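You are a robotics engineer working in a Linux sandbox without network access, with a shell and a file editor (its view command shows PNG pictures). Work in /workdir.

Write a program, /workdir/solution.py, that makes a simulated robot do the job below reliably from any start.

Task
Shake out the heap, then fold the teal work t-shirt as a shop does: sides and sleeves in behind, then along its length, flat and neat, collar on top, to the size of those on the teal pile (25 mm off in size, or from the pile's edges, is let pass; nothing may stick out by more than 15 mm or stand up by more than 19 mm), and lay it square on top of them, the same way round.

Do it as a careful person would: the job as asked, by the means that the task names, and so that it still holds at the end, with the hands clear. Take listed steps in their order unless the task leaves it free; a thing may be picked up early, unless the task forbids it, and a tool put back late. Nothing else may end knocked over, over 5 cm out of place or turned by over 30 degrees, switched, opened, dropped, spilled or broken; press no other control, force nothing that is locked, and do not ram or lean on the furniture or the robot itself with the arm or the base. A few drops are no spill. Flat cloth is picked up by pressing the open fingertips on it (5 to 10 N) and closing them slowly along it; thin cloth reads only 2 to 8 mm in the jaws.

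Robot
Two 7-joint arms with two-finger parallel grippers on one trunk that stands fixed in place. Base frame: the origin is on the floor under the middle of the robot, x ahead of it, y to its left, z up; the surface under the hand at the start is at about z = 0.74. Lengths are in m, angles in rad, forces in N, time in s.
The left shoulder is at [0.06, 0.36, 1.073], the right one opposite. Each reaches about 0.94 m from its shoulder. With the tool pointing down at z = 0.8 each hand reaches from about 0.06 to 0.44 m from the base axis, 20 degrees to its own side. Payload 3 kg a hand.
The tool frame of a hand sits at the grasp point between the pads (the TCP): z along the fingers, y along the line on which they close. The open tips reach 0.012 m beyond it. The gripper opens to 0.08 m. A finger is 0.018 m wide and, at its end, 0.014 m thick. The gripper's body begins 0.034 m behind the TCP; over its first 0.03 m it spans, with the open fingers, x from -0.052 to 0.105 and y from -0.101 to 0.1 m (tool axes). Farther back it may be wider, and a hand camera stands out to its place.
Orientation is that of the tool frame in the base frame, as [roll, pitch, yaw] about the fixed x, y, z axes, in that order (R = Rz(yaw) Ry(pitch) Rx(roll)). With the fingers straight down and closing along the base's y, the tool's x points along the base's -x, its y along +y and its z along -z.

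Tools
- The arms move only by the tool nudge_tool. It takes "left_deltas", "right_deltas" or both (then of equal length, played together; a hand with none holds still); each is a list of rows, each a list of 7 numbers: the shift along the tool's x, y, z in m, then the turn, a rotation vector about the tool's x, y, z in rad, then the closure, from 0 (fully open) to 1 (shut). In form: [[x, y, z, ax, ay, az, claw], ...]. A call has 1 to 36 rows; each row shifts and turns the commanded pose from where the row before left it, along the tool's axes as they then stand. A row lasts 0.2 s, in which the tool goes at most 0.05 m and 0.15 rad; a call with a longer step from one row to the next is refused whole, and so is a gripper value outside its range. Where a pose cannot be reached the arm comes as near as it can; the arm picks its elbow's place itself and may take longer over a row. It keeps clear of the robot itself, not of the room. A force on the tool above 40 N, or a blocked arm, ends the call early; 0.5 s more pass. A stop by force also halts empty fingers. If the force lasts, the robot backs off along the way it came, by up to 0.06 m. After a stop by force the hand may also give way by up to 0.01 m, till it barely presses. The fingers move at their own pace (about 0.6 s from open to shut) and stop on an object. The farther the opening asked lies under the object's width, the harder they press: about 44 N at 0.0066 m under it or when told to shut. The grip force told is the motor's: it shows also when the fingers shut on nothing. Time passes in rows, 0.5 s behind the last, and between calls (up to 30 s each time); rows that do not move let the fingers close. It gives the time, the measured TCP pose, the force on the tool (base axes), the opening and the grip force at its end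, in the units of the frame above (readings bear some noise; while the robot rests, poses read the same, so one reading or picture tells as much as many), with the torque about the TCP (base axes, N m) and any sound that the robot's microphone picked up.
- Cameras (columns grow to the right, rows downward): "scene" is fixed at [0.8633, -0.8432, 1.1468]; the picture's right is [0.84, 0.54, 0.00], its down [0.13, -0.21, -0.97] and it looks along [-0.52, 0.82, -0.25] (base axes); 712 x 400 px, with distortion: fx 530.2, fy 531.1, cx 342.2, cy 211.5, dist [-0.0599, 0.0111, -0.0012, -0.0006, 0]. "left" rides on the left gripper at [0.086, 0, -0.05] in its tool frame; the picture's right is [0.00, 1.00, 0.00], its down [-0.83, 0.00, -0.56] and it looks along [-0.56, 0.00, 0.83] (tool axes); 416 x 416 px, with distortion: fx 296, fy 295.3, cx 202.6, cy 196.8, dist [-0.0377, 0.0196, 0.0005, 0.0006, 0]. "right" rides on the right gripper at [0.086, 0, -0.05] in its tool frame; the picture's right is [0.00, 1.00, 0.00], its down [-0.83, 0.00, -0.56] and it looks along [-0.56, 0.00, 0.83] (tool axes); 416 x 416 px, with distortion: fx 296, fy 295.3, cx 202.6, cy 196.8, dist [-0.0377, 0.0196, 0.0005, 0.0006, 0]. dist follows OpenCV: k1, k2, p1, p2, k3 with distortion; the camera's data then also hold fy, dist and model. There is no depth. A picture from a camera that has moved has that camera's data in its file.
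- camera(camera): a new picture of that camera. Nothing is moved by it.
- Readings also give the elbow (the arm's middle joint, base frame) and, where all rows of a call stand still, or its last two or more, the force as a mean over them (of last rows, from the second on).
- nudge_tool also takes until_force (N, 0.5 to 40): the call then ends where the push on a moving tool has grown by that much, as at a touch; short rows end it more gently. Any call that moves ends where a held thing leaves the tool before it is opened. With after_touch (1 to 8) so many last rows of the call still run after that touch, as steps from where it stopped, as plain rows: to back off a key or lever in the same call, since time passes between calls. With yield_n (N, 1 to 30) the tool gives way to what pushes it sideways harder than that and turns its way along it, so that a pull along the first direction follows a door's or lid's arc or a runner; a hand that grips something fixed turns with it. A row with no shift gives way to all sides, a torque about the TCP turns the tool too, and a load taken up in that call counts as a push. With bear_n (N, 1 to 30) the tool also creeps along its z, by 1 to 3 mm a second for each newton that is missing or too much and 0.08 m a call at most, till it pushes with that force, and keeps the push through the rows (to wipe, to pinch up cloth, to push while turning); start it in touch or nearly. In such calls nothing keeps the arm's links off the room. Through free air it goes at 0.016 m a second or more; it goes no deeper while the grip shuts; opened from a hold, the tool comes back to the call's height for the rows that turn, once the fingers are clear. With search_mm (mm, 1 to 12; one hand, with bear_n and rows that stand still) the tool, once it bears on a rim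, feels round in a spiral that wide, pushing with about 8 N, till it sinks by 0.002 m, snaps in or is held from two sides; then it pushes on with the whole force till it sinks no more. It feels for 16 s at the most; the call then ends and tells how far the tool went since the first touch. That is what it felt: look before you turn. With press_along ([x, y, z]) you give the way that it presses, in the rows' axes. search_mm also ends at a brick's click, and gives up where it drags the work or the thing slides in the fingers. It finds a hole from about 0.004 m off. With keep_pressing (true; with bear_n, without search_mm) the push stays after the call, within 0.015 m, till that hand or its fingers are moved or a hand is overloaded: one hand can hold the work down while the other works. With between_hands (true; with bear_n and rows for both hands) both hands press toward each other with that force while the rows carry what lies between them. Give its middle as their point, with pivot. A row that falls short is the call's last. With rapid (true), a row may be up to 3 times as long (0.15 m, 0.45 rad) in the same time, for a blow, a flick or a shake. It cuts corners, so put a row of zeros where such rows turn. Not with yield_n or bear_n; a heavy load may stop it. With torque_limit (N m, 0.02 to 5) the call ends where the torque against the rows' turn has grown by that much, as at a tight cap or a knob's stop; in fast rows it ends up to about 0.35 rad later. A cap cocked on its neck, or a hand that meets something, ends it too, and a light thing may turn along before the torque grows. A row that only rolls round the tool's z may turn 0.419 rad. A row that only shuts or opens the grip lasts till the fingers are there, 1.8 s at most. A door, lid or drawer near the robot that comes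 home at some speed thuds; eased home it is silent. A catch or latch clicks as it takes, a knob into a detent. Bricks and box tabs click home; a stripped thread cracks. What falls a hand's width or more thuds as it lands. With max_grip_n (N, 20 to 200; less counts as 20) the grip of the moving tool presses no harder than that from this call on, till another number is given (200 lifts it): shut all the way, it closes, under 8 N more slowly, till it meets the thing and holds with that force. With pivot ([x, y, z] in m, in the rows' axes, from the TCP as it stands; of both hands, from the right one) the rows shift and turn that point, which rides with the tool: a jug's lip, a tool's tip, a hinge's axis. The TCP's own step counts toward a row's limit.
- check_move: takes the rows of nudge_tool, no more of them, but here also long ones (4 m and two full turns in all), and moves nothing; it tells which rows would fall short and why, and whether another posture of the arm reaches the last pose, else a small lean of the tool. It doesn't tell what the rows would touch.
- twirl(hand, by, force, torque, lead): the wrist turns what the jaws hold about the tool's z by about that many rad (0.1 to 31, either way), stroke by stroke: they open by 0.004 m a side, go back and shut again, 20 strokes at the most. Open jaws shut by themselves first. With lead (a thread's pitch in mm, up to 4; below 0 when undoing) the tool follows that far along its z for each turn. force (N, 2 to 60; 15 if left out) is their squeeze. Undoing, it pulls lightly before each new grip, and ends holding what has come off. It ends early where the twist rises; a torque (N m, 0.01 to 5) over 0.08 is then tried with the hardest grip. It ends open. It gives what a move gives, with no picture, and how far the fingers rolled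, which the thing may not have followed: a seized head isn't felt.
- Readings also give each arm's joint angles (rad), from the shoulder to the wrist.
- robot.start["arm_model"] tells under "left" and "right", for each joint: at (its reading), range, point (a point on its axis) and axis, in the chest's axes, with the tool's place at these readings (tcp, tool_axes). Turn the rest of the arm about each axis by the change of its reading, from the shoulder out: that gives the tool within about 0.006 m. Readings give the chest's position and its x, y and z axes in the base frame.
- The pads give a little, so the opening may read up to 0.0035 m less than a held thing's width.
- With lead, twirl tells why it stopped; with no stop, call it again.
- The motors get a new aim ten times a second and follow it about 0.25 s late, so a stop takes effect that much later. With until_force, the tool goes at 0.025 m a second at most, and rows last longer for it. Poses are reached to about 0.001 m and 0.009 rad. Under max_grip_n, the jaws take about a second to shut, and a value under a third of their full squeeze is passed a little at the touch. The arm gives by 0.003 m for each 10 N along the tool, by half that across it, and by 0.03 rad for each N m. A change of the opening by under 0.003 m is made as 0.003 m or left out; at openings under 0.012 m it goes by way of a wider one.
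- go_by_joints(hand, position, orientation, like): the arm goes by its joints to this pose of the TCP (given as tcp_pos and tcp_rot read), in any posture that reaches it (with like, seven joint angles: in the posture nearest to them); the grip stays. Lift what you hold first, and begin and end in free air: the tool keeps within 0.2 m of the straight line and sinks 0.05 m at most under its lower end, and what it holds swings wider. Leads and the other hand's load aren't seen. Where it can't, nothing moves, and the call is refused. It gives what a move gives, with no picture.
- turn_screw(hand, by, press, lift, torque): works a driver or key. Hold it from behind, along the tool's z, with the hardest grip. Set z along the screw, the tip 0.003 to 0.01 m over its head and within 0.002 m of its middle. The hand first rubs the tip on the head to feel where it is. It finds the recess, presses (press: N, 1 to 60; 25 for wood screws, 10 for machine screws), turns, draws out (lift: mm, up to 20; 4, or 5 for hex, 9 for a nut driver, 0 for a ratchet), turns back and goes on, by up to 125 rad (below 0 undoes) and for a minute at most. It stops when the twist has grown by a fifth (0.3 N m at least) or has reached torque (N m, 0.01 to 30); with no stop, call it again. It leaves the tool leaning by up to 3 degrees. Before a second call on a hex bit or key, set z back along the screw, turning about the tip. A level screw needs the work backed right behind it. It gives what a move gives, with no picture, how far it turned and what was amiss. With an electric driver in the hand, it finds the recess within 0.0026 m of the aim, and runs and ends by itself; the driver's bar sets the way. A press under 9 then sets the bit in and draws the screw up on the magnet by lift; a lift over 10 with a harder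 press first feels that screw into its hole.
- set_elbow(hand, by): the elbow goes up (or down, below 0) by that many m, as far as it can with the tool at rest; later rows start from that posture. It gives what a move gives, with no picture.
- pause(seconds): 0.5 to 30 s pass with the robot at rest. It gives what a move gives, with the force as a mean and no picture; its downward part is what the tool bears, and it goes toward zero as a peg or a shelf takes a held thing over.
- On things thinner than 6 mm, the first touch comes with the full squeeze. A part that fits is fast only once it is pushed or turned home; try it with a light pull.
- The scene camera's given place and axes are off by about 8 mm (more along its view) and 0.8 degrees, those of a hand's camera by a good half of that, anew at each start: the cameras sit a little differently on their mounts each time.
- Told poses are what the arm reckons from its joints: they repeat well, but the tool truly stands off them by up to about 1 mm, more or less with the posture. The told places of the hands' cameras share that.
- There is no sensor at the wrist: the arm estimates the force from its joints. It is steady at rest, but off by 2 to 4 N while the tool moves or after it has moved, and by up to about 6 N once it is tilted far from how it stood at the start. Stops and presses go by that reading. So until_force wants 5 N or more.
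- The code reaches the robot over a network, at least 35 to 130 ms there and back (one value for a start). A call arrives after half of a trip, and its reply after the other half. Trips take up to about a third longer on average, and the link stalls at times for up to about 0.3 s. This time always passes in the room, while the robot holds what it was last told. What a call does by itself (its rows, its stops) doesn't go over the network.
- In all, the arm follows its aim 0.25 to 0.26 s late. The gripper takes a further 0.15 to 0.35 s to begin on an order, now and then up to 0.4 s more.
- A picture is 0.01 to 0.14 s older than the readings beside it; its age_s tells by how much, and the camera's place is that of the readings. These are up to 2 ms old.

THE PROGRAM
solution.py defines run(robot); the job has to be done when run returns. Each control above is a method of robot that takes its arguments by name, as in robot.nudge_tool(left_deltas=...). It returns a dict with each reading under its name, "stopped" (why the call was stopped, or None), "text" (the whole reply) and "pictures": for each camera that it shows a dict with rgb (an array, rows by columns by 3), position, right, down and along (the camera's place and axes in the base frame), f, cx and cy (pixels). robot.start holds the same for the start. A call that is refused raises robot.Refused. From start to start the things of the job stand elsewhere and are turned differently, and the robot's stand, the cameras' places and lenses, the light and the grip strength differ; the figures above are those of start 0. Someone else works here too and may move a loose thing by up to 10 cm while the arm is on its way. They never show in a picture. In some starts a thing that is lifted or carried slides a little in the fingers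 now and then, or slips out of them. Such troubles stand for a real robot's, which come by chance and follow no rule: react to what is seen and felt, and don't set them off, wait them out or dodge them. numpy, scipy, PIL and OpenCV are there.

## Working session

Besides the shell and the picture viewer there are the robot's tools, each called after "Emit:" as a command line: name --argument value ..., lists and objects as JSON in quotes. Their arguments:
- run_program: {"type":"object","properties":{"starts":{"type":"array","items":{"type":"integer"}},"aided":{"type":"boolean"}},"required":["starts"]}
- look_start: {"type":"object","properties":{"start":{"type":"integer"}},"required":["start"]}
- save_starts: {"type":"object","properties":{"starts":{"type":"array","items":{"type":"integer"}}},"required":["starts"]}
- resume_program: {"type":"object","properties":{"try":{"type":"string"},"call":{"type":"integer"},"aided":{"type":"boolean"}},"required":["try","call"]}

Start 0 reads:
clock: 0.0
left_tcp_pos: [0.6142, 0.0091, 1.0781]
left_tcp_rot: [-3.141, 0.0, 3.142]
left_contact_force: [0.0, 0.0, 0.0]
left_wrist_torque: [0.0, 0.0, 0.0]
left_gripper_width: 0.0801
left_grip_force: 0.1
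left_joint angles: [0.483, 0.33, 0.094, 1.609, -0.033, 1.204, 0.585]
left_elbow: [0.216, 0.269, 1.3459]
right_tcp_pos: [0.448, -0.4813, 1.0786]
right_tcp_rot: [3.141, 0.0, -3.141]
right_contact_force: [0.0, 0.0, 0.0]
right_wrist_torque: [0.0, 0.0, 0.0]
right_gripper_width: 0.0801
right_grip_force: 0.1
right_joint angles: [-0.284, -0.436, -0.017, 2.499, -0.009, 1.079, -0.297]
right_elbow: [0.0031, -0.3451, 1.3941]
chest position: [-0.0001, -0.0001, 1.073]
chest axes: [[1.0, 0.0, 0.0], [0.0, 1.0, 0.0], [0.0, 0.0, 1.0]]
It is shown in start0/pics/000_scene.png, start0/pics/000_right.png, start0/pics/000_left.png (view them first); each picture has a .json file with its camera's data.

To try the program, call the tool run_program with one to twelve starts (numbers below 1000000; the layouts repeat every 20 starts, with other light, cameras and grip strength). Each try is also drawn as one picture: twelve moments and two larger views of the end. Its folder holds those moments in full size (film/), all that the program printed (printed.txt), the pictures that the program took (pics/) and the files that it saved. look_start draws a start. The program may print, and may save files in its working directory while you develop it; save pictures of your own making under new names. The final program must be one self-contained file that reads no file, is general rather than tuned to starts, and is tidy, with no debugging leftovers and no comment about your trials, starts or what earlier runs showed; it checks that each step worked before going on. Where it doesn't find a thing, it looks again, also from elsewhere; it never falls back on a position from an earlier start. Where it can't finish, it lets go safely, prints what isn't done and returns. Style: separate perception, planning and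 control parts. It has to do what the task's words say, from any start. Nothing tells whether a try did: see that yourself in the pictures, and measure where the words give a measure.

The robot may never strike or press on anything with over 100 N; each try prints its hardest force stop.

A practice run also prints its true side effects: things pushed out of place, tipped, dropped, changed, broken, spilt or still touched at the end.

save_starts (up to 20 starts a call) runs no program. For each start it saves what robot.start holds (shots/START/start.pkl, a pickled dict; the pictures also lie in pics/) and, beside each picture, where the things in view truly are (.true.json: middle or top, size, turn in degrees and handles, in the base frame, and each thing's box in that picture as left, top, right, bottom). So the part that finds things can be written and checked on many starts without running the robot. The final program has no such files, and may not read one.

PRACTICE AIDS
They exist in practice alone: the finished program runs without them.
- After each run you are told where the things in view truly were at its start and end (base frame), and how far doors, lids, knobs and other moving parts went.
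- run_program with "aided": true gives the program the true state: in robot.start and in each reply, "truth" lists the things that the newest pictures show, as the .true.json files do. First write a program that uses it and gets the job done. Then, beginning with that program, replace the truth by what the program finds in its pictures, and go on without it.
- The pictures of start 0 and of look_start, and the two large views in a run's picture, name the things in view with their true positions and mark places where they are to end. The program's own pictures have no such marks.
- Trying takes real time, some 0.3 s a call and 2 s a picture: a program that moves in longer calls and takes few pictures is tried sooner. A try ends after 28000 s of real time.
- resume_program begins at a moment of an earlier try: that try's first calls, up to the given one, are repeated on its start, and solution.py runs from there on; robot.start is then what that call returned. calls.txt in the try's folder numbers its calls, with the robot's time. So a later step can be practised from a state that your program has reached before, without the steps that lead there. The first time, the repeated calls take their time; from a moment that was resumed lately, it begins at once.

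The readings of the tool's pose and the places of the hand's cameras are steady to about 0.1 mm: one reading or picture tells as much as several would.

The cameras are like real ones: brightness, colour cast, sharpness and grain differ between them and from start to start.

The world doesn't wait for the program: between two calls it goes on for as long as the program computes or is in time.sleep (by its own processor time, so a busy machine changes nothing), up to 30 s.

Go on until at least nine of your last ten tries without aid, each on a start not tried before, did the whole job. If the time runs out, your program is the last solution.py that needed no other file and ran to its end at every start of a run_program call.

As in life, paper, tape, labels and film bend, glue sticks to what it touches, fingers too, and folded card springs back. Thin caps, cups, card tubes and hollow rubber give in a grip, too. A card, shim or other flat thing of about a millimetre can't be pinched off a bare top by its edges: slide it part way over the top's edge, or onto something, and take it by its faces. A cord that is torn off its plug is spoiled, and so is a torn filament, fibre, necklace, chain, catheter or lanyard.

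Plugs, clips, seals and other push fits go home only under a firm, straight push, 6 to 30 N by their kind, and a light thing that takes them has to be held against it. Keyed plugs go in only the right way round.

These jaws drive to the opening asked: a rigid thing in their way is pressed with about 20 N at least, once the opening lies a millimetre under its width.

```bash
cd /workdir; ls -laR . | head -50; cat start0/pics/*.json; nproc; free -g; python3 -V; python3 -c "import numpy, scipy, cv2, PIL; print(numpy.__version__, scipy.__version__, cv2.__version__)"; pip list 2>/dev/null
```

```text
.:
total 16
drwxr-xr-x  4 agent agent 4096 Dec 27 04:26 .
drwxr-xr-x 22 root  root  4096 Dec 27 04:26 ..
drwxr-xr-x  2 agent agent 4096 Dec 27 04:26 pics
drwxr-xr-x  3 agent agent 4096 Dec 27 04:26 start0

./pics:
total 8
drwxr-xr-x 2 agent agent 4096 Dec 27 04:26 .
drwxr-xr-x 4 agent agent 4096 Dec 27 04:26 ..

./start0:
total 12
drwxr-xr-x 3 agent agent 4096 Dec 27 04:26 .
drwxr-xr-x 4 agent agent 4096 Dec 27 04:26 ..
drwxr-xr-x 2 agent agent 4096 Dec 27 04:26 pics

./start0/pics:
total 840
drwxr-xr-x 2 agent agent   4096 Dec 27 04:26 .
drwxr-xr-x 3 agent agent   4096 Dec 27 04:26 ..
-rw-r--r-- 1 agent agent    270 Jan  1  1970 000_left.json
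-rw-r--r-- 1 agent agent 194349 Jan  1  1970 000_left.png
-rw-r--r-- 1 agent agent    274 Jan  1  1970 000_right.json
-rw-r--r-- 1 agent agent 236000 Jan  1  1970 000_right.png
-rw-r--r-- 1 agent agent    278 Jan  1  1970 000_scene.json
-rw-r--r-- 1 agent agent 405367 Jan  1  1970 000_scene.png
{"position": [0.5284, 0.0092, 1.1286], "right": [0.0, 1.0, 0.0004], "down": [0.8277, -0.0003, 0.5611], "along": [0.5611, 0.0003, -0.8277], "f": 296.0, "cx": 202.6, "cy": 196.8, "fy": 295.3, "dist": [-0.0377, 0.0196, 0.0005, 0.0006, 0], "model": "radial", "age_s": 0.029}{"position": [0.3618, -0.4804, 1.1291], "right": [0.0004, 1.0, 0.0007], "down": [0.8279, -0.0008, 0.5609], "along": [0.5609, 0.0004, -0.8279], "f": 296.0, "cx": 202.6, "cy": 196.8, "fy": 295.3, "dist": [-0.0377, 0.0196, 0.0005, 0.0006, 0], "model": "radial", "age_s": 0.029}{"position": [0.8633, -0.8432, 1.1468], "right": [0.8438, 0.5367, 0.0], "down": [0.1333, -0.2095, -0.9687], "along": [-0.5199, 0.8174, -0.2483], "f": 530.2, "cx": 342.2, "cy": 211.5, "fy": 531.1, "dist": [-0.0599, 0.0111, -0.0012, -0.0006, 0], "model": "radial", "age_s": 0.087}2
               total        used        free      shared  buff/cache   available
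Mem:               3           0           3           0           0           3
Swap:              0           0           0
Python 3.13.15
2.3.5 1.16.1 4.12.0
```

View /workdir/start0/pics/000_scene.png

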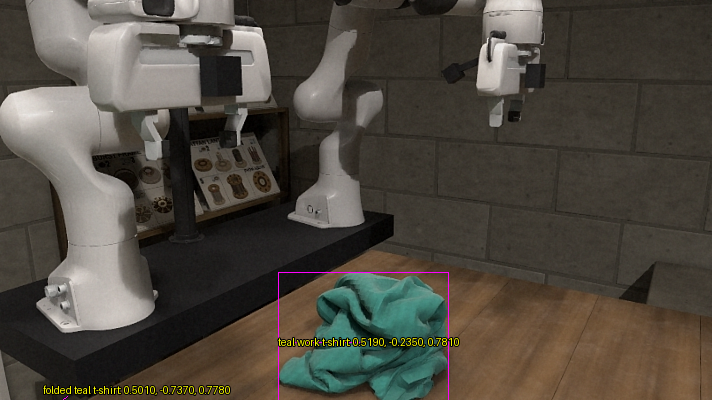

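View /workdir/start0/pics/000_left.png

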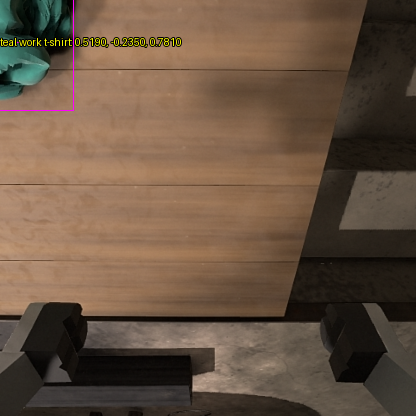

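View /workdir/start0/pics/000_right.png

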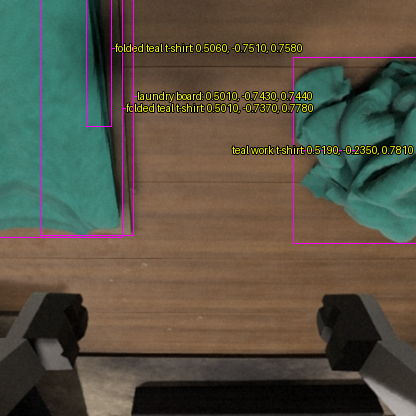

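Emit:
save_starts --starts '[0,1,2,3,4,5,6,7,8,9,10,11,12,13,14,15,16,17,18,19]'

```text
shots/0: start.pkl, pics/000_scene.true.json, pics/000_right.true.json, pics/000_left.true.json
shots/1: start.pkl, pics/000_scene.true.json, pics/000_right.true.json, pics/000_left.true.json
shots/2: start.pkl, pics/000_scene.true.json, pics/000_right.true.json, pics/000_left.true.json
shots/3: start.pkl, pics/000_scene.true.json, pics/000_right.true.json, pics/000_left.true.json
shots/4: start.pkl, pics/000_scene.true.json, pics/000_right.true.json, pics/000_left.true.json
shots/5: start.pkl, pics/000_scene.true.json, pics/000_right.true.json, pics/000_left.true.json
shots/6: start.pkl, pics/000_scene.true.json, pics/000_right.true.json, pics/000_left.true.json
shots/7: start.pkl, pics/000_scene.true.json, pics/000_right.true.json, pics/000_left.true.json
shots/8: start.pkl, pics/000_scene.true.json, pics/000_right.true.json, pics/000_left.true.json
shots/9: start.pkl, pics/000_scene.true.json, pics/000_right.true.json, pics/000_left.true.json
shots/10: start.pkl, pics/000_scene.true.json, pics/000_right.true.json, pics/000_left.true.json
shots/11: start.pkl, pics/000_scene.true.json, pics/000_right.true.json, pics/000_left.true.json
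shots/12: start.pkl, pics/000_scene.true.json, pics/000_right.true.json, pics/000_left.true.json
shots/13: start.pkl, pics/000_scene.true.json, pics/000_right.true.json, pics/000_left.true.json
shots/14: start.pkl, pics/000_scene.true.json, pics/000_right.true.json, pics/000_left.true.json
shots/15: start.pkl, pics/000_scene.true.json, pics/000_right.true.json, pics/000_left.true.json
shots/16: start.pkl, pics/000_scene.true.json, pics/000_right.true.json, pics/000_left.true.json
shots/17: start.pkl, pics/000_scene.true.json, pics/000_right.true.json, pics/000_left.true.json
shots/18: start.pkl, pics/000_scene.true.json, pics/000_right.true.json, pics/000_left.true.json
shots/19: start.pkl, pics/000_scene.true.json, pics/000_right.true.json, pics/000_left.true.json
```

Emit:
look_start --start 1

```text
clock: 0.0
left_tcp_pos: [0.4084, -0.0421, 1.0545]
left_tcp_rot: [-3.142, 0.0, -3.141]
left_contact_force: [0.0, 0.0, 0.0]
left_wrist_torque: [0.0, 0.0, 0.0]
left_gripper_width: 0.08
left_grip_force: 0.0
left_joint angles: [0.735, -0.028, 0.122, 2.147, 0.005, 1.023, 0.855]
left_elbow: [0.1071, 0.3039, 1.3912]
right_tcp_pos: [0.3876, -0.5465, 1.0942]
right_tcp_rot: [3.142, 0.0, 3.141]
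right_contact_force: [0.0, 0.0, 0.0]
right_wrist_torque: [0.0, 0.0, 0.0]
right_gripper_width: 0.08
right_grip_force: 0.0
right_joint angles: [-0.511, -0.55, -0.005, 2.548, -0.003, 1.143, -0.515]
right_elbow: [-0.0228, -0.314, 1.386]
chest position: [0.0002, 0.0001, 1.073]
chest axes: [[1.0, -0.0002, 0.0], [0.0002, 1.0, 0.0], [0.0, 0.0, 1.0]]
pictures: runs/002_start1/pics/000_scene.png, runs/002_start1/pics/000_right.png, runs/002_start1/pics/000_left.png
```

```bash
cd /workdir; ls shots/0 shots/0/pics runs/*; cat shots/0/pics/*.true.json; python3 -c "
import pickle
s=pickle.load(open('shots/0/start.pkl','rb'))
for k,v in s.items():
    if k!='pictures': print(k,':',v)
for k,v in s['pictures'].items(): print(k,{a:(b if a!='rgb' else b.shape) for a,b in v.items()})
"
```

```text
runs/002_start1:
pics

shots/0:
pics
start.pkl

shots/0/pics:
000_left.json
000_left.png
000_left.true.json
000_right.json
000_right.png
000_right.true.json
000_scene.json
000_scene.png
000_scene.true.json
{"time_s": 0.0, "things": [{"name": "teal work t-shirt", "centre": [0.519, -0.235, 0.781], "corners": [[0.622, -0.306, 0.749], [0.584, -0.15, 0.798], [0.419, -0.171, 0.748], [0.443, -0.364, 0.749]], "top_z": 0.871, "own_corners": [[0.424, -0.248, 0.749], [0.527, -0.213, 0.741], [0.433, -0.342, 0.748], [0.444, -0.171, 0.741]], "lies_open": 0.12, "neck": [0.625, -0.269, 0.744], "box": [-19, -24, 73, 110]}, {"name": "folded teal t-shirt", "centre": [0.501, -0.737, 0.778], "size": [0.286, 0.372, 0.02], "yaw": -94.0, "tilt": 0, "foot_top_z": [0.769, 0.788]}, {"name": "folded teal t-shirt", "centre": [0.506, -0.751, 0.758], "size": [0.286, 0.372, 0.02], "yaw": -97.0, "tilt": 0, "foot_top_z": [0.745, 0.771]}, {"name": "laundry board", "centre": [0.501, -0.743, 0.744], "size": [0.31, 0.37, 0.009], "yaw":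 -95.0, "tilt": 0, "foot_top_z": [0.74, 0.749]}]}{"time_s": 0.0, "things": [{"name": "teal work t-shirt", "centre": [0.519, -0.235, 0.781], "corners": [[0.622, -0.306, 0.749], [0.584, -0.15, 0.798], [0.419, -0.171, 0.748], [0.443, -0.364, 0.749]], "top_z": 0.871, "own_corners": [[0.424, -0.248, 0.749], [0.527, -0.213, 0.741], [0.433, -0.342, 0.748], [0.444, -0.171, 0.741]], "lies_open": 0.12, "neck": [0.625, -0.269, 0.744], "box": [293, 57, 425, 243]}, {"name": "folded teal t-shirt", "centre": [0.501, -0.737, 0.778], "size": [0.286, 0.372, 0.02], "yaw": -94.0, "tilt": 0, "foot_top_z": [0.769, 0.788], "box": [-19, -24, 122, 237]}, {"name": "folded teal t-shirt", "centre": [0.506, -0.751, 0.758], "size": [0.286, 0.372, 0.02], "yaw": -97.0, "tilt": 0, "foot_top_z": [0.745, 0.771], "box": [86, -24, 111, 126]}, {"name": "laundry board", "centre": [0.501, -0.743, 0.744], "size": [0.31, 0.37, 0.009], "yaw": -95.0, "tilt": 0, "foot_top_z": [0.74, 0.749], "box": [40, -24, 133, 235]}]}{"time_s": 0.0, "things": [{"name": "teal work t-shirt", "centre": [0.519, -0.235, 0.781], "corners": [[0.622, -0.306, 0.749], [0.584, -0.15, 0.798], [0.419, -0.171, 0.748], [0.443, -0.364, 0.749]], "top_z": 0.871, "own_corners": [[0.424, -0.248, 0.749], [0.527, -0.213, 0.741], [0.433, -0.342, 0.748], [0.444, -0.171, 0.741]], "lies_open": 0.12, "neck": [0.625, -0.269, 0.744], "box": [278, 272, 448, 408]}, {"name": "folded teal t-shirt", "centre": [0.501, -0.737, 0.778], "size": [0.286, 0.372, 0.02], "yaw": -94.0, "tilt": 0, "foot_top_z": [0.769, 0.788], "box": [43, 414, 91, 427]}, {"name": "folded teal t-shirt", "centre": [0.506, -0.751, 0.758], "size": [0.286, 0.372, 0.02], "yaw": -97.0, "tilt": 0, "foot_top_z": [0.745, 0.771]}, {"name": "laundry board", "centre": [0.501, -0.743, 0.744], "size": [0.31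, 0.37, 0.009], "yaw": -95.0, "tilt": 0, "foot_top_z": [0.74, 0.749]}]}stopped : None
text : clock: 0.0
left_tcp_pos: [0.6142, 0.0091, 1.0781]
left_tcp_rot: [-3.141, 0.0, 3.142]
left_contact_force: [0.0, 0.0, 0.0]
left_wrist_torque: [0.0, 0.0, 0.0]
left_gripper_width: 0.0801
left_grip_force: 0.1
left_joint angles: [0.483, 0.33, 0.094, 1.609, -0.033, 1.204, 0.585]
left_elbow: [0.216, 0.269, 1.3459]
right_tcp_pos: [0.448, -0.4813, 1.0786]
right_tcp_rot: [3.141, 0.0, -3.141]
right_contact_force: [0.0, 0.0, 0.0]
right_wrist_torque: [0.0, 0.0, 0.0]
right_gripper_width: 0.0801
right_grip_force: 0.1
right_joint angles: [-0.284, -0.436, -0.017, 2.499, -0.009, 1.079, -0.297]
right_elbow: [0.0031, -0.3451, 1.3941]
chest position: [-0.0001, -0.0001, 1.073]
chest axes: [[1.0, 0.0, 0.0], [0.0, 1.0, 0.0], [0.0, 0.0, 1.0]]
clock : 0.0
left_tcp_pos : [0.6142, 0.0091, 1.0781]
left_tcp_rot : [-3.141, 0.0, 3.142]
left_contact_force : [0.0, 0.0, 0.0]
left_wrist_torque : [0.0, 0.0, 0.0]
left_gripper_width : 0.0801
left_grip_force : 0.1
left_joint angles : [0.483, 0.33, 0.094, 1.609, -0.033, 1.204, 0.585]
left_elbow : [0.216, 0.269, 1.3459]
right_tcp_pos : [0.448, -0.4813, 1.0786]
right_tcp_rot : [3.141, 0.0, -3.141]
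right_contact_force : [0.0, 0.0, 0.0]
right_wrist_torque : [0.0, 0.0, 0.0]
right_gripper_width : 0.0801
right_grip_force : 0.1
right_joint angles : [-0.284, -0.436, -0.017, 2.499, -0.009, 1.079, -0.297]
right_elbow : [0.0031, -0.3451, 1.3941]
chest position : [-0.0001, -0.0001, 1.073]
chest axes : [[1.0, 0.0, 0.0], [0.0, 1.0, 0.0], [0.0, 0.0, 1.0]]
arm_model : {'left': {'at': [0.48381, 0.32899, 0.09407, 1.60937, -0.03246, 1.20463, 0.58451], 'range': [[-2.86234, 2.86234], [-1.72788, 1.72788], [-2.86234, 2.86234], [0.10472, 3.03687], [-2.86234, 2.86234], [-0.57596, 3.12414], [-3.64774, 2.07694]], 'point': [[0.06, 0.36, 0.0], [0.06, 0.36, 0.0], [0.1504, 0.3125, 0.299], [0.2156, 0.2695, 0.2725], [0.5407, 0.0576, 0.2121], [0.5407, 0.0576, 0.2121], [0.6141, 0.009, 0.1051]], 'axis': [[0.0, 0.0, -1.0], [0.4651, 0.8853, 0.0], [-0.286, 0.1503, -0.9464], [0.5418, 0.8399, -0.0304], [-0.7787, 0.5153, 0.3579], [0.5518, 0.834, -0.0001], [0.0, 0.0001, 1.0]], 'slides': [False, False, False, False, False, False, False], 'tcp': [0.6141, 0.009, 0.0051], 'tool_axes': [[-1.0, 0.0, 0.0], [0.0, 1.0, -0.0001], [0.0, -0.0001, -1.0]]}, 'right': {'at': [-0.28431, -0.43598, -0.01763, 2.49914, -0.0082, 1.07896, -0.29601], 'range': [[-2.86234, 2.86234], [-1.72788, 1.72788], [-2.86234, 2.86234], [0.10472, 3.03687], [-2.86234, 2.86234], [-0.57596, 3.12414], [-3.64774, 2.07694]], 'point': [[0.06, -0.36, 0.0], [0.06, -0.36, 0.0], [-0.0681, -0.3226, 0.2864], [0.0033, -0.3449, 0.3213], [0.364, -0.4558, 0.2124], [0.364, -0.4558, 0.2124], [0.4481, -0.4815, 0.1054]], 'axis': [[0.0, 0.0, 1.0], [0.2805, 0.9599, 0.0], [-0.4053, 0.1184, 0.9065], [0.2958, 0.9552, 0.0075], [0.8428, -0.2573, -0.4728], [0.2921, 0.9564, 0.0002], [-0.0005, 0.0003, -1.0]], 'slides': [False, False, False, False, False, False, False], 'tcp':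 [0.4481, -0.4814, 0.0054], 'tool_axes': [[-1.0, 0.0003, 0.0005], [0.0003, 1.0, 0.0003], [-0.0005, 0.0003, -1.0]]}}
scene {'position': array([ 0.8633, -0.8432,  1.1468]), 'right': array([0.8438, 0.5367, 0.    ]), 'down': array([ 0.1333, -0.2095, -0.9687]), 'along': array([-0.5199,  0.8174, -0.2483]), 'f': 530.2, 'cx': 342.2, 'cy': 211.5, 'fy': 531.1, 'dist': array([-0.0599,  0.0111, -0.0012, -0.0006,  0.    ]), 'model': 'radial', 'age_s': 0.087, 'rgb': (400, 712, 3)}
right {'position': array([ 0.3618, -0.4804,  1.1291]), 'right': array([4.e-04, 1.e+00, 7.e-04]), 'down': array([ 8.279e-01, -8.000e-04,  5.609e-01]), 'along': array([ 5.609e-01,  4.000e-04, -8.279e-01]), 'f': 296.0, 'cx': 202.6, 'cy': 196.8, 'fy': 295.3, 'dist': array([-0.0377,  0.0196,  0.0005,  0.0006,  0.    ]), 'model': 'radial', 'age_s': 0.029, 'rgb': (416, 416, 3)}
left {'position': array([0.5284, 0.0092, 1.1286]), 'right': array([0.e+00, 1.e+00, 4.e-04]), 'down': array([ 8.277e-01, -3.000e-04,  5.611e-01]), 'along': array([ 5.611e-01,  3.000e-04, -8.277e-01]), 'f': 296.0, 'cx': 202.6, 'cy': 196.8, 'fy': 295.3, 'dist': array([-0.0377,  0.0196,  0.0005,  0.0006,  0.    ]), 'model': 'radial', 'age_s': 0.029, 'rgb': (416, 416, 3)}
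```

```bash
cd /workdir; mkdir -p dev; cat > dev/mont.py <<'E'
import pickle, numpy as np, cv2, json
for part in range(2):
    rows=[]
    for i in range(part*10,part*10+10):
        s=pickle.load(open(f'shots/{i}/start.pkl','rb'))
        p=s['pictures']
        ims=[cv2.resize(p[k]['rgb'],(int(p[k]['rgb'].shape[1]*240/p[k]['rgb'].shape[0]),240),interpolation=cv2.INTER_AREA) for k in ('scene','right','left')]
        im=np.hstack(ims).copy()
        im=cv2.resize(im,(900,240))
        cv2.putText(im,str(i),(5,25),0,1,(255,255,0),2)
        rows.append(im)
    M=np.vstack([np.hstack(rows[j:j+2]) for j in range(0,10,2)])
    cv2.imwrite(f'dev/m{part}.png',M[...,::-1])
for i in range(20):
    s=pickle.load(open(f'shots/{i}/start.pkl','rb'))
    print(i,s['left_tcp_pos'],s['right_tcp_pos'],s['pictures']['scene']['position'],s['pictures']['scene']['along'],s['pictures']['left']['f'], s['pictures']['left']['rgb'].shape)
    seen={}
    for c in ('scene','left','right'):
        t=json.load(open(f'shots/{i}/pics/000_{c}.true.json'))
        for o in (t if isinstance(t,list) else t.get('things',t)):
            seen[json.dumps({k:v for k,v in o.items() if k!='box'})]=1
    for k in seen: print('   ',k)
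E
python3 dev/mont.py
```

```text
0 [0.6142, 0.0091, 1.0781] [0.448, -0.4813, 1.0786] [ 0.8633 -0.8432  1.1468] [-0.5199  0.8174 -0.2483] 296.0 (416, 416, 3)
    {"name": "teal work t-shirt", "centre": [0.519, -0.235, 0.781], "corners": [[0.622, -0.306, 0.749], [0.584, -0.15, 0.798], [0.419, -0.171, 0.748], [0.443, -0.364, 0.749]], "top_z": 0.871, "own_corners": [[0.424, -0.248, 0.749], [0.527, -0.213, 0.741], [0.433, -0.342, 0.748], [0.444, -0.171, 0.741]], "lies_open": 0.12, "neck": [0.625, -0.269, 0.744]}
    {"name": "folded teal t-shirt", "centre": [0.501, -0.737, 0.778], "size": [0.286, 0.372, 0.02], "yaw": -94.0, "tilt": 0, "foot_top_z": [0.769, 0.788]}
    {"name": "folded teal t-shirt", "centre": [0.506, -0.751, 0.758], "size": [0.286, 0.372, 0.02], "yaw": -97.0, "tilt": 0, "foot_top_z": [0.745, 0.771]}
    {"name": "laundry board", "centre": [0.501, -0.743, 0.744], "size": [0.31, 0.37, 0.009], "yaw": -95.0, "tilt": 0, "foot_top_z": [0.74, 0.749]}
1 [0.4084, -0.0421, 1.0545] [0.3876, -0.5465, 1.0942] [ 0.9116 -0.744   1.2432] [-0.7222  0.5579 -0.4089] 296.0 (416, 416, 3)
    {"name": "teal work t-shirt", "centre": [0.531, -0.265, 0.781], "corners": [[0.631, -0.329, 0.748], [0.606, -0.136, 0.749], [0.428, -0.195, 0.749], [0.466, -0.35, 0.798]], "top_z": 0.871, "own_corners": [[0.626, -0.253, 0.749], [0.523, -0.287, 0.741], [0.617, -0.158, 0.748], [0.606, -0.33, 0.741]], "lies_open": 0.12, "neck": [0.425, -0.231, 0.744]}
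    {"name": "folded teal t-shirt", "centre": [0.529, -0.747, 0.778], "size": [0.286, 0.372, 0.02], "yaw": -85.0, "tilt": 0, "foot_top_z": [0.769, 0.788]}
    {"name": "folded teal t-shirt", "centre": [0.534, -0.75, 0.758], "size": [0.286, 0.372, 0.02], "yaw": -88.0, "tilt": 0, "foot_top_z": [0.745, 0.771]}
    {"name": "laundry board", "centre": [0.53, -0.752, 0.744], "size": [0.31, 0.37, 0.009], "yaw": -86.0, "tilt": 0, "foot_top_z": [0.74, 0.749]}
2 [0.6409, 0.0262, 1.0511] [0.4459, -0.3989, 1.116] [ 0.0665 -0.7825  1.0812] [ 0.5225  0.8369 -0.1632] 296.0 (416, 416, 3)
    {"name": "teal work t-shirt", "centre": [0.519, -0.235, 0.781], "corners": [[0.622, -0.306, 0.749], [0.584, -0.15, 0.798], [0.419, -0.171, 0.748], [0.443, -0.364, 0.749]], "top_z": 0.871, "own_corners": [[0.424, -0.248, 0.749], [0.527, -0.213, 0.741], [0.433, -0.342, 0.748], [0.444, -0.171, 0.741]], "lies_open": 0.12, "neck": [0.625, -0.269, 0.744]}
3 [0.5446, 0.0213, 1.1149] [0.4982, -0.4832, 1.0139] [0.1572 0.4669 1.1178] [ 0.4458 -0.8745 -0.1912] 296.0 (416, 416, 3)
    {"name": "teal work t-shirt", "centre": [0.519, -0.235, 0.781], "corners": [[0.621, -0.306, 0.749], [0.584, -0.15, 0.798], [0.419, -0.171, 0.748], [0.443, -0.365, 0.749]], "top_z": 0.871, "own_corners": [[0.424, -0.248, 0.749], [0.527, -0.213, 0.741], [0.433, -0.342, 0.748], [0.444, -0.171, 0.741]], "lies_open": 0.12, "neck": [0.625, -0.27, 0.744]}
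    {"name": "folded teal t-shirt", "centre": [0.507, -0.689, 0.778], "size": [0.286, 0.372, 0.02], "yaw": -103.0, "tilt": 0, "foot_top_z": [0.769, 0.788]}
    {"name": "folded teal t-shirt", "centre": [0.509, -0.694, 0.758], "size": [0.286, 0.372, 0.02], "yaw": -105.0, "tilt": 0, "foot_top_z": [0.745, 0.771]}
    {"name": "laundry board", "centre": [0.506, -0.694, 0.744], "size": [0.31, 0.37, 0.009], "yaw": -104.0, "tilt": 0, "foot_top_z": [0.74, 0.749]}
4 [0.4051, -0.0662, 1.0842] [0.3984, -0.5404, 1.0343] [0.915  0.1597 1.1549] [-0.7427 -0.5962 -0.3049] 296.0 (416, 416, 3)
    {"name": "teal work t-shirt", "centre": [0.531, -0.265, 0.781], "corners": [[0.631, -0.329, 0.748], [0.606, -0.136, 0.749], [0.428, -0.195, 0.749], [0.466, -0.35, 0.798]], "top_z": 0.871, "own_corners": [[0.626, -0.253, 0.749], [0.523, -0.287, 0.741], [0.617, -0.158, 0.748], [0.606, -0.33, 0.741]], "lies_open": 0.12, "neck": [0.425, -0.231, 0.744]}
    {"name": "folded teal t-shirt", "centre": [0.513, -0.659, 0.778], "size": [0.286, 0.372, 0.02], "yaw": -92.0, "tilt": 0, "foot_top_z": [0.769, 0.788]}
    {"name": "folded teal t-shirt", "centre": [0.519, -0.67, 0.758], "size": [0.286, 0.372, 0.02], "yaw": -95.0, "tilt": 0, "foot_top_z": [0.745, 0.771]}
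    {"name": "laundry board", "centre": [0.513, -0.665, 0.744], "size": [0.31, 0.37, 0.009], "yaw": -93.0, "tilt": 0, "foot_top_z": [0.74, 0.749]}
5 [0.4067, -0.0558, 1.0936] [0.395, -0.502, 1.0139] [ 1.0278 -0.5914  1.0986] [-0.8875  0.4071 -0.2157] 296.0 (416, 416, 3)
    {"name": "teal work t-shirt", "centre": [0.531, -0.265, 0.781], "corners": [[0.631, -0.329, 0.748], [0.606, -0.136, 0.749], [0.428, -0.195, 0.749], [0.466, -0.35, 0.798]], "top_z": 0.871, "own_corners": [[0.626, -0.252, 0.749], [0.523, -0.287, 0.741], [0.617, -0.158, 0.748], [0.606, -0.329, 0.741]], "lies_open": 0.12, "neck": [0.425, -0.231, 0.744]}
    {"name": "folded teal t-shirt", "centre": [0.504, -0.653, 0.778], "size": [0.286, 0.372, 0.02], "yaw": -76.0, "tilt": 0, "foot_top_z": [0.769, 0.788]}
    {"name": "folded teal t-shirt", "centre": [0.508, -0.656, 0.758], "size": [0.286, 0.372, 0.02], "yaw": -79.0, "tilt": 0, "foot_top_z": [0.745, 0.771]}
    {"name": "laundry board", "centre": [0.505, -0.659, 0.744], "size": [0.31, 0.37, 0.009], "yaw": -78.0, "tilt": 0, "foot_top_z": [0.74, 0.749]}
6 [0.4843, -0.0252, 1.0688] [0.3759, -0.508, 1.0597] [ 0.7341 -0.8496  1.2204] [-0.4795  0.7931 -0.3757] 296.0 (416, 416, 3)
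    {"name": "teal work t-shirt", "centre": [0.531, -0.265, 0.781], "corners": [[0.631, -0.329, 0.748], [0.606, -0.136, 0.749], [0.428, -0.195, 0.749], [0.466, -0.35, 0.798]], "top_z": 0.871, "own_corners": [[0.626, -0.253, 0.749], [0.523, -0.287, 0.741], [0.617, -0.158, 0.748], [0.606, -0.33, 0.741]], "lies_open": 0.12, "neck": [0.425, -0.231, 0.744]}
    {"name": "folded teal t-shirt", "centre": [0.507, -0.707, 0.778], "size": [0.286, 0.372, 0.02], "yaw": -80.0, "tilt": 0, "foot_top_z": [0.769, 0.788]}
    {"name": "folded teal t-shirt", "centre": [0.512, -0.706, 0.758], "size": [0.286, 0.372, 0.02], "yaw": -82.0, "tilt": 0, "foot_top_z": [0.745, 0.771]}
    {"name": "laundry board", "centre": [0.508, -0.713, 0.744], "size": [0.31, 0.37, 0.009], "yaw": -81.0, "tilt": 0, "foot_top_z": [0.74, 0.749]}
7 [0.3329, -0.0435, 1.1183] [0.4418, -0.5288, 1.1156] [0.6616 0.4018 1.092 ] [-0.3974 -0.8985 -0.1863] 296.0 (416, 416, 3)
    {"name": "teal work t-shirt", "centre": [0.531, -0.265, 0.781], "corners": [[0.631, -0.329, 0.748], [0.606, -0.136, 0.749], [0.428, -0.195, 0.749], [0.466, -0.35, 0.798]], "top_z": 0.871, "own_corners": [[0.626, -0.252, 0.749], [0.523, -0.287, 0.741], [0.617, -0.158, 0.748], [0.606, -0.329, 0.741]], "lies_open": 0.12, "neck": [0.425, -0.231, 0.744]}
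    {"name": "folded teal t-shirt", "centre": [0.475, -0.669, 0.778], "size": [0.286, 0.372, 0.02], "yaw": -88.0, "tilt": 0, "foot_top_z": [0.769, 0.788]}
    {"name": "folded teal t-shirt", "centre": [0.481, -0.676, 0.758], "size": [0.286, 0.372, 0.02], "yaw": -91.0, "tilt": 0, "foot_top_z": [0.745, 0.771]}
    {"name": "laundry board", "centre": [0.475, -0.675, 0.744], "size": [0.31, 0.37, 0.009], "yaw": -90.0, "tilt": 0, "foot_top_z": [0.74, 0.749]}
8 [0.332, -0.0481, 1.119] [0.4607, -0.489, 1.0654] [-0.0539 -0.7433  1.2422] [ 0.6753  0.6538 -0.3413] 296.0 (416, 416, 3)
    {"name": "teal work t-shirt", "centre": [0.531, -0.265, 0.781], "corners": [[0.631, -0.329, 0.748], [0.606, -0.136, 0.749], [0.428, -0.195, 0.749], [0.466, -0.35, 0.798]], "top_z": 0.871, "own_corners": [[0.626, -0.252, 0.749], [0.523, -0.287, 0.741], [0.617, -0.158, 0.748], [0.606, -0.329, 0.741]], "lies_open": 0.12, "neck": [0.425, -0.231, 0.744]}
    {"name": "folded teal t-shirt", "centre": [0.491, -0.651, 0.778], "size": [0.286, 0.372, 0.02], "yaw": -91.0, "tilt": 0, "foot_top_z": [0.769, 0.788]}
    {"name": "laundry board", "centre": [0.491, -0.656, 0.744], "size": [0.31, 0.37, 0.009], "yaw": -92.0, "tilt": 0, "foot_top_z": [0.74, 0.749]}
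9 [0.4833, -0.0433, 1.0148] [0.3689, -0.5257, 1.0903] [ 0.8255 -0.8282  1.1829] [-0.6092  0.7252 -0.3211] 296.0 (416, 416, 3)
    {"name": "teal work t-shirt", "centre": [0.531, -0.265, 0.781], "corners": [[0.631, -0.329, 0.748], [0.606, -0.136, 0.749], [0.428, -0.195, 0.749], [0.466, -0.35, 0.798]], "top_z": 0.871, "own_corners": [[0.626, -0.252, 0.749], [0.523, -0.287, 0.741], [0.617, -0.158, 0.748], [0.606, -0.329, 0.741]], "lies_open": 0.12, "neck": [0.425, -0.231, 0.744]}
    {"name": "folded teal t-shirt", "centre": [0.506, -0.747, 0.778], "size": [0.286, 0.372, 0.02], "yaw": -85.0, "tilt": 0, "foot_top_z": [0.769, 0.788]}
    {"name": "folded teal t-shirt", "centre": [0.511, -0.749, 0.758], "size": [0.286, 0.372, 0.02], "yaw": -87.0, "tilt": 0, "foot_top_z": [0.745, 0.771]}
    {"name": "laundry board", "centre": [0.506, -0.753, 0.744], "size": [0.31, 0.37, 0.009], "yaw": -86.0, "tilt": 0, "foot_top_z": [0.74, 0.749]}
10 [0.4848, -0.0267, 1.075] [0.3571, -0.4699, 1.0862] [0.9403 0.2044 1.0746] [-0.7753 -0.6072 -0.1741] 296.0 (416, 416, 3)
    {"name": "teal work t-shirt", "centre": [0.531, -0.265, 0.781], "corners": [[0.631, -0.329, 0.748], [0.606, -0.136, 0.749], [0.428, -0.195, 0.749], [0.466, -0.35, 0.798]], "top_z": 0.871, "own_corners": [[0.626, -0.252, 0.749], [0.523, -0.287, 0.741], [0.617, -0.158, 0.748], [0.606, -0.329, 0.741]], "lies_open": 0.12, "neck": [0.425, -0.231, 0.744]}
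    {"name": "folded teal t-shirt", "centre": [0.477, -0.681, 0.778], "size": [0.286, 0.372, 0.02], "yaw": -89.0, "tilt": 0, "foot_top_z": [0.769, 0.788]}
    {"name": "folded teal t-shirt", "centre": [0.483, -0.688, 0.758], "size": [0.286, 0.372, 0.02], "yaw": -91.0, "tilt": 0, "foot_top_z": [0.745, 0.771]}
    {"name": "laundry board", "centre": [0.477, -0.686, 0.744], "size": [0.31, 0.37, 0.009], "yaw": -90.0, "tilt": 0, "foot_top_z": [0.74, 0.749]}
11 [0.4088, -0.0364, 1.0444] [0.3679, -0.459, 1.0331] [ 0.9822 -0.5559  1.1049] [-0.8758  0.4208 -0.2365] 296.0 (416, 416, 3)
    {"name": "teal work t-shirt", "centre": [0.519, -0.235, 0.781], "corners": [[0.622, -0.306, 0.749], [0.584, -0.15, 0.798], [0.419, -0.171, 0.748], [0.443, -0.364, 0.749]], "top_z": 0.871, "own_corners": [[0.424, -0.248, 0.749], [0.527, -0.213, 0.741], [0.433, -0.342, 0.748], [0.444, -0.171, 0.741]], "lies_open": 0.12, "neck": [0.625, -0.269, 0.744]}
    {"name": "folded teal t-shirt", "centre": [0.489, -0.74, 0.778], "size": [0.286, 0.372, 0.02], "yaw": -83.0, "tilt": 0, "foot_top_z": [0.769, 0.788]}
    {"name": "folded teal t-shirt", "centre": [0.494, -0.74, 0.758], "size": [0.286, 0.372, 0.02], "yaw": -86.0, "tilt": 0, "foot_top_z": [0.745, 0.771]}
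    {"name": "laundry board", "centre": [0.49, -0.745, 0.744], "size": [0.31, 0.37, 0.009], "yaw": -84.0, "tilt": 0, "foot_top_z": [0.74, 0.749]}
12 [0.6202, 0.0108, 1.0836] [0.3934, -0.4185, 1.1212] [1.0992 0.1028 1.1507] [-0.8819 -0.3907 -0.2639] 296.0 (416, 416, 3)
    {"name": "teal work t-shirt", "centre": [0.519, -0.235, 0.781], "corners": [[0.622, -0.306, 0.749], [0.584, -0.15, 0.798], [0.419, -0.171, 0.748], [0.443, -0.364, 0.749]], "top_z": 0.871, "own_corners": [[0.424, -0.248, 0.749], [0.527, -0.213, 0.741], [0.433, -0.342, 0.748], [0.444, -0.171, 0.741]], "lies_open": 0.12, "neck": [0.625, -0.269, 0.744]}
    {"name": "folded teal t-shirt", "centre": [0.523, -0.676, 0.778], "size": [0.286, 0.372, 0.02], "yaw": -91.0, "tilt": 0, "foot_top_z": [0.769, 0.788]}
13 [0.5518, -0.0059, 1.053] [0.4424, -0.4416, 1.0484] [1.0642 0.0653 1.0682] [-0.9041 -0.3951 -0.1626] 296.0 (416, 416, 3)
    {"name": "teal work t-shirt", "centre": [0.531, -0.265, 0.781], "corners": [[0.631, -0.329, 0.748], [0.606, -0.136, 0.749], [0.428, -0.195, 0.749], [0.466, -0.35, 0.798]], "top_z": 0.871, "own_corners": [[0.626, -0.253, 0.749], [0.523, -0.287, 0.741], [0.617, -0.158, 0.748], [0.606, -0.33, 0.741]], "lies_open": 0.12, "neck": [0.425, -0.231, 0.744]}
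    {"name": "folded teal t-shirt", "centre": [0.528, -0.678, 0.778], "size": [0.286, 0.372, 0.02], "yaw": -92.0, "tilt": 0, "foot_top_z": [0.769, 0.788]}
    {"name": "folded teal t-shirt", "centre": [0.533, -0.689, 0.758], "size": [0.286, 0.372, 0.02], "yaw": -94.0, "tilt": 0, "foot_top_z": [0.745, 0.771]}
    {"name": "laundry board", "centre": [0.527, -0.684, 0.744], "size": [0.31, 0.37, 0.009], "yaw": -93.0, "tilt": 0, "foot_top_z": [0.74, 0.749]}
14 [0.4836, -0.0362, 1.1009] [0.5151, -0.4583, 1.0385] [0.6994 0.3455 1.207 ] [-0.4174 -0.8331 -0.3628] 296.0 (416, 416, 3)
    {"name": "teal work t-shirt", "centre": [0.519, -0.235, 0.781], "corners": [[0.621, -0.306, 0.749], [0.584, -0.15, 0.798], [0.419, -0.171, 0.748], [0.443, -0.365, 0.749]], "top_z": 0.871, "own_corners": [[0.424, -0.248, 0.749], [0.527, -0.213, 0.741], [0.433, -0.342, 0.748], [0.444, -0.171, 0.741]], "lies_open": 0.12, "neck": [0.625, -0.27, 0.744]}
    {"name": "folded teal t-shirt", "centre": [0.513, -0.711, 0.778], "size": [0.286, 0.372, 0.02], "yaw": -107.0, "tilt": 0, "foot_top_z": [0.769, 0.788]}
    {"name": "folded teal t-shirt", "centre": [0.513, -0.712, 0.758], "size": [0.286, 0.372, 0.02], "yaw": -109.0, "tilt": 0, "foot_top_z": [0.745, 0.771]}
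    {"name": "laundry board", "centre": [0.511, -0.717, 0.744], "size": [0.31, 0.37, 0.009], "yaw": -108.0, "tilt": 0, "foot_top_z": [0.74, 0.749]}
15 [0.4094, 0.0321, 1.0602] [0.4125, -0.4681, 1.0574] [ 1.078  -0.141   1.1791] [-0.9349 -0.096  -0.3417] 296.0 (416, 416, 3)
    {"name": "teal work t-shirt", "centre": [0.519, -0.235, 0.781], "corners": [[0.621, -0.306, 0.749], [0.584, -0.15, 0.798], [0.419, -0.171, 0.748], [0.443, -0.365, 0.749]], "top_z": 0.871, "own_corners": [[0.424, -0.248, 0.749], [0.527, -0.213, 0.741], [0.433, -0.342, 0.748], [0.444, -0.171, 0.741]], "lies_open": 0.12, "neck": [0.625, -0.27, 0.744]}
    {"name": "folded teal t-shirt", "centre": [0.474, -0.72, 0.778], "size": [0.286, 0.372, 0.02], "yaw": -89.0, "tilt": 0, "foot_top_z": [0.769, 0.788]}
    {"name": "folded teal t-shirt", "centre": [0.48, -0.728, 0.758], "size": [0.286, 0.372, 0.02], "yaw": -92.0, "tilt": 0, "foot_top_z": [0.745, 0.771]}
    {"name": "laundry board", "centre": [0.474, -0.726, 0.744], "size": [0.31, 0.37, 0.009], "yaw": -91.0, "tilt": 0, "foot_top_z": [0.74, 0.749]}
16 [0.4853, 0.0046, 1.0721] [0.3156, -0.4098, 1.1124] [ 1.1132 -0.1545  1.0612] [-0.9867 -0.0318 -0.1592] 296.0 (416, 416, 3)
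    {"name": "teal work t-shirt", "centre": [0.519, -0.235, 0.781], "corners": [[0.622, -0.306, 0.749], [0.584, -0.15, 0.798], [0.419, -0.171, 0.748], [0.443, -0.364, 0.749]], "top_z": 0.871, "own_corners": [[0.424, -0.248, 0.749], [0.527, -0.213, 0.741], [0.433, -0.342, 0.748], [0.444, -0.171, 0.741]], "lies_open": 0.12, "neck": [0.625, -0.269, 0.744]}
17 [0.4786, -0.0757, 1.0173] [0.3809, -0.4187, 1.0954] [ 0.9021 -0.6851  1.0608] [-0.7434  0.6477 -0.1669] 296.0 (416, 416, 3)
    {"name": "teal work t-shirt", "centre": [0.531, -0.265, 0.781], "corners": [[0.631, -0.329, 0.748], [0.606, -0.136, 0.749], [0.428, -0.195, 0.749], [0.466, -0.35, 0.798]], "top_z": 0.871, "own_corners": [[0.626, -0.252, 0.749], [0.523, -0.287, 0.741], [0.617, -0.158, 0.748], [0.606, -0.329, 0.741]], "lies_open": 0.12, "neck": [0.425, -0.231, 0.744]}
18 [0.6591, 0.0145, 1.054] [0.3314, -0.4511, 1.0767] [ 1.2153 -0.2295  1.1028] [-0.9772  0.0801 -0.1965] 296.0 (416, 416, 3)
    {"name": "teal work t-shirt", "centre": [0.531, -0.265, 0.781], "corners": [[0.631, -0.329, 0.748], [0.606, -0.136, 0.749], [0.428, -0.195, 0.749], [0.466, -0.35, 0.798]], "top_z": 0.871, "own_corners": [[0.626, -0.252, 0.749], [0.523, -0.287, 0.741], [0.617, -0.158, 0.748], [0.606, -0.329, 0.741]], "lies_open": 0.12, "neck": [0.425, -0.231, 0.744]}
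    {"name": "folded teal t-shirt", "centre": [0.469, -0.703, 0.778], "size": [0.286, 0.372, 0.02], "yaw": -87.0, "tilt": 0, "foot_top_z": [0.769, 0.788]}
    {"name": "folded teal t-shirt", "centre": [0.474, -0.708, 0.758], "size": [0.286, 0.372, 0.02], "yaw": -90.0, "tilt": 0, "foot_top_z": [0.745, 0.771]}
    {"name": "laundry board", "centre": [0.47, -0.708, 0.744], "size": [0.31, 0.37, 0.009], "yaw": -89.0, "tilt": 0, "foot_top_z": [0.74, 0.749]}
19 [0.4796, -0.0708, 1.0208] [0.4025, -0.5717, 1.1155] [ 0.9856 -0.7447  1.1542] [-0.7916  0.5465 -0.2735] 296.0 (416, 416, 3)
    {"name": "teal work t-shirt", "centre": [0.531, -0.265, 0.781], "corners": [[0.631, -0.329, 0.748], [0.606, -0.136, 0.749], [0.428, -0.195, 0.749], [0.466, -0.35, 0.798]], "top_z": 0.871, "own_corners": [[0.626, -0.252, 0.749], [0.523, -0.287, 0.741], [0.617, -0.158, 0.748], [0.606, -0.329, 0.741]], "lies_open": 0.12, "neck": [0.425, -0.231, 0.744]}
    {"name": "folded teal t-shirt", "centre": [0.493, -0.711, 0.778], "size": [0.286, 0.372, 0.02], "yaw": -95.0, "tilt": 0, "foot_top_z": [0.769, 0.788]}
    {"name": "folded teal t-shirt", "centre": [0.497, -0.726, 0.758], "size": [0.286, 0.372, 0.02], "yaw": -97.0, "tilt": 0, "foot_top_z": [0.745, 0.771]}
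    {"name": "laundry board", "centre": [0.493, -0.717, 0.744], "size": [0.31, 0.37, 0.009], "yaw": -96.0, "tilt": 0, "foot_top_z": [0.74, 0.749]}
```

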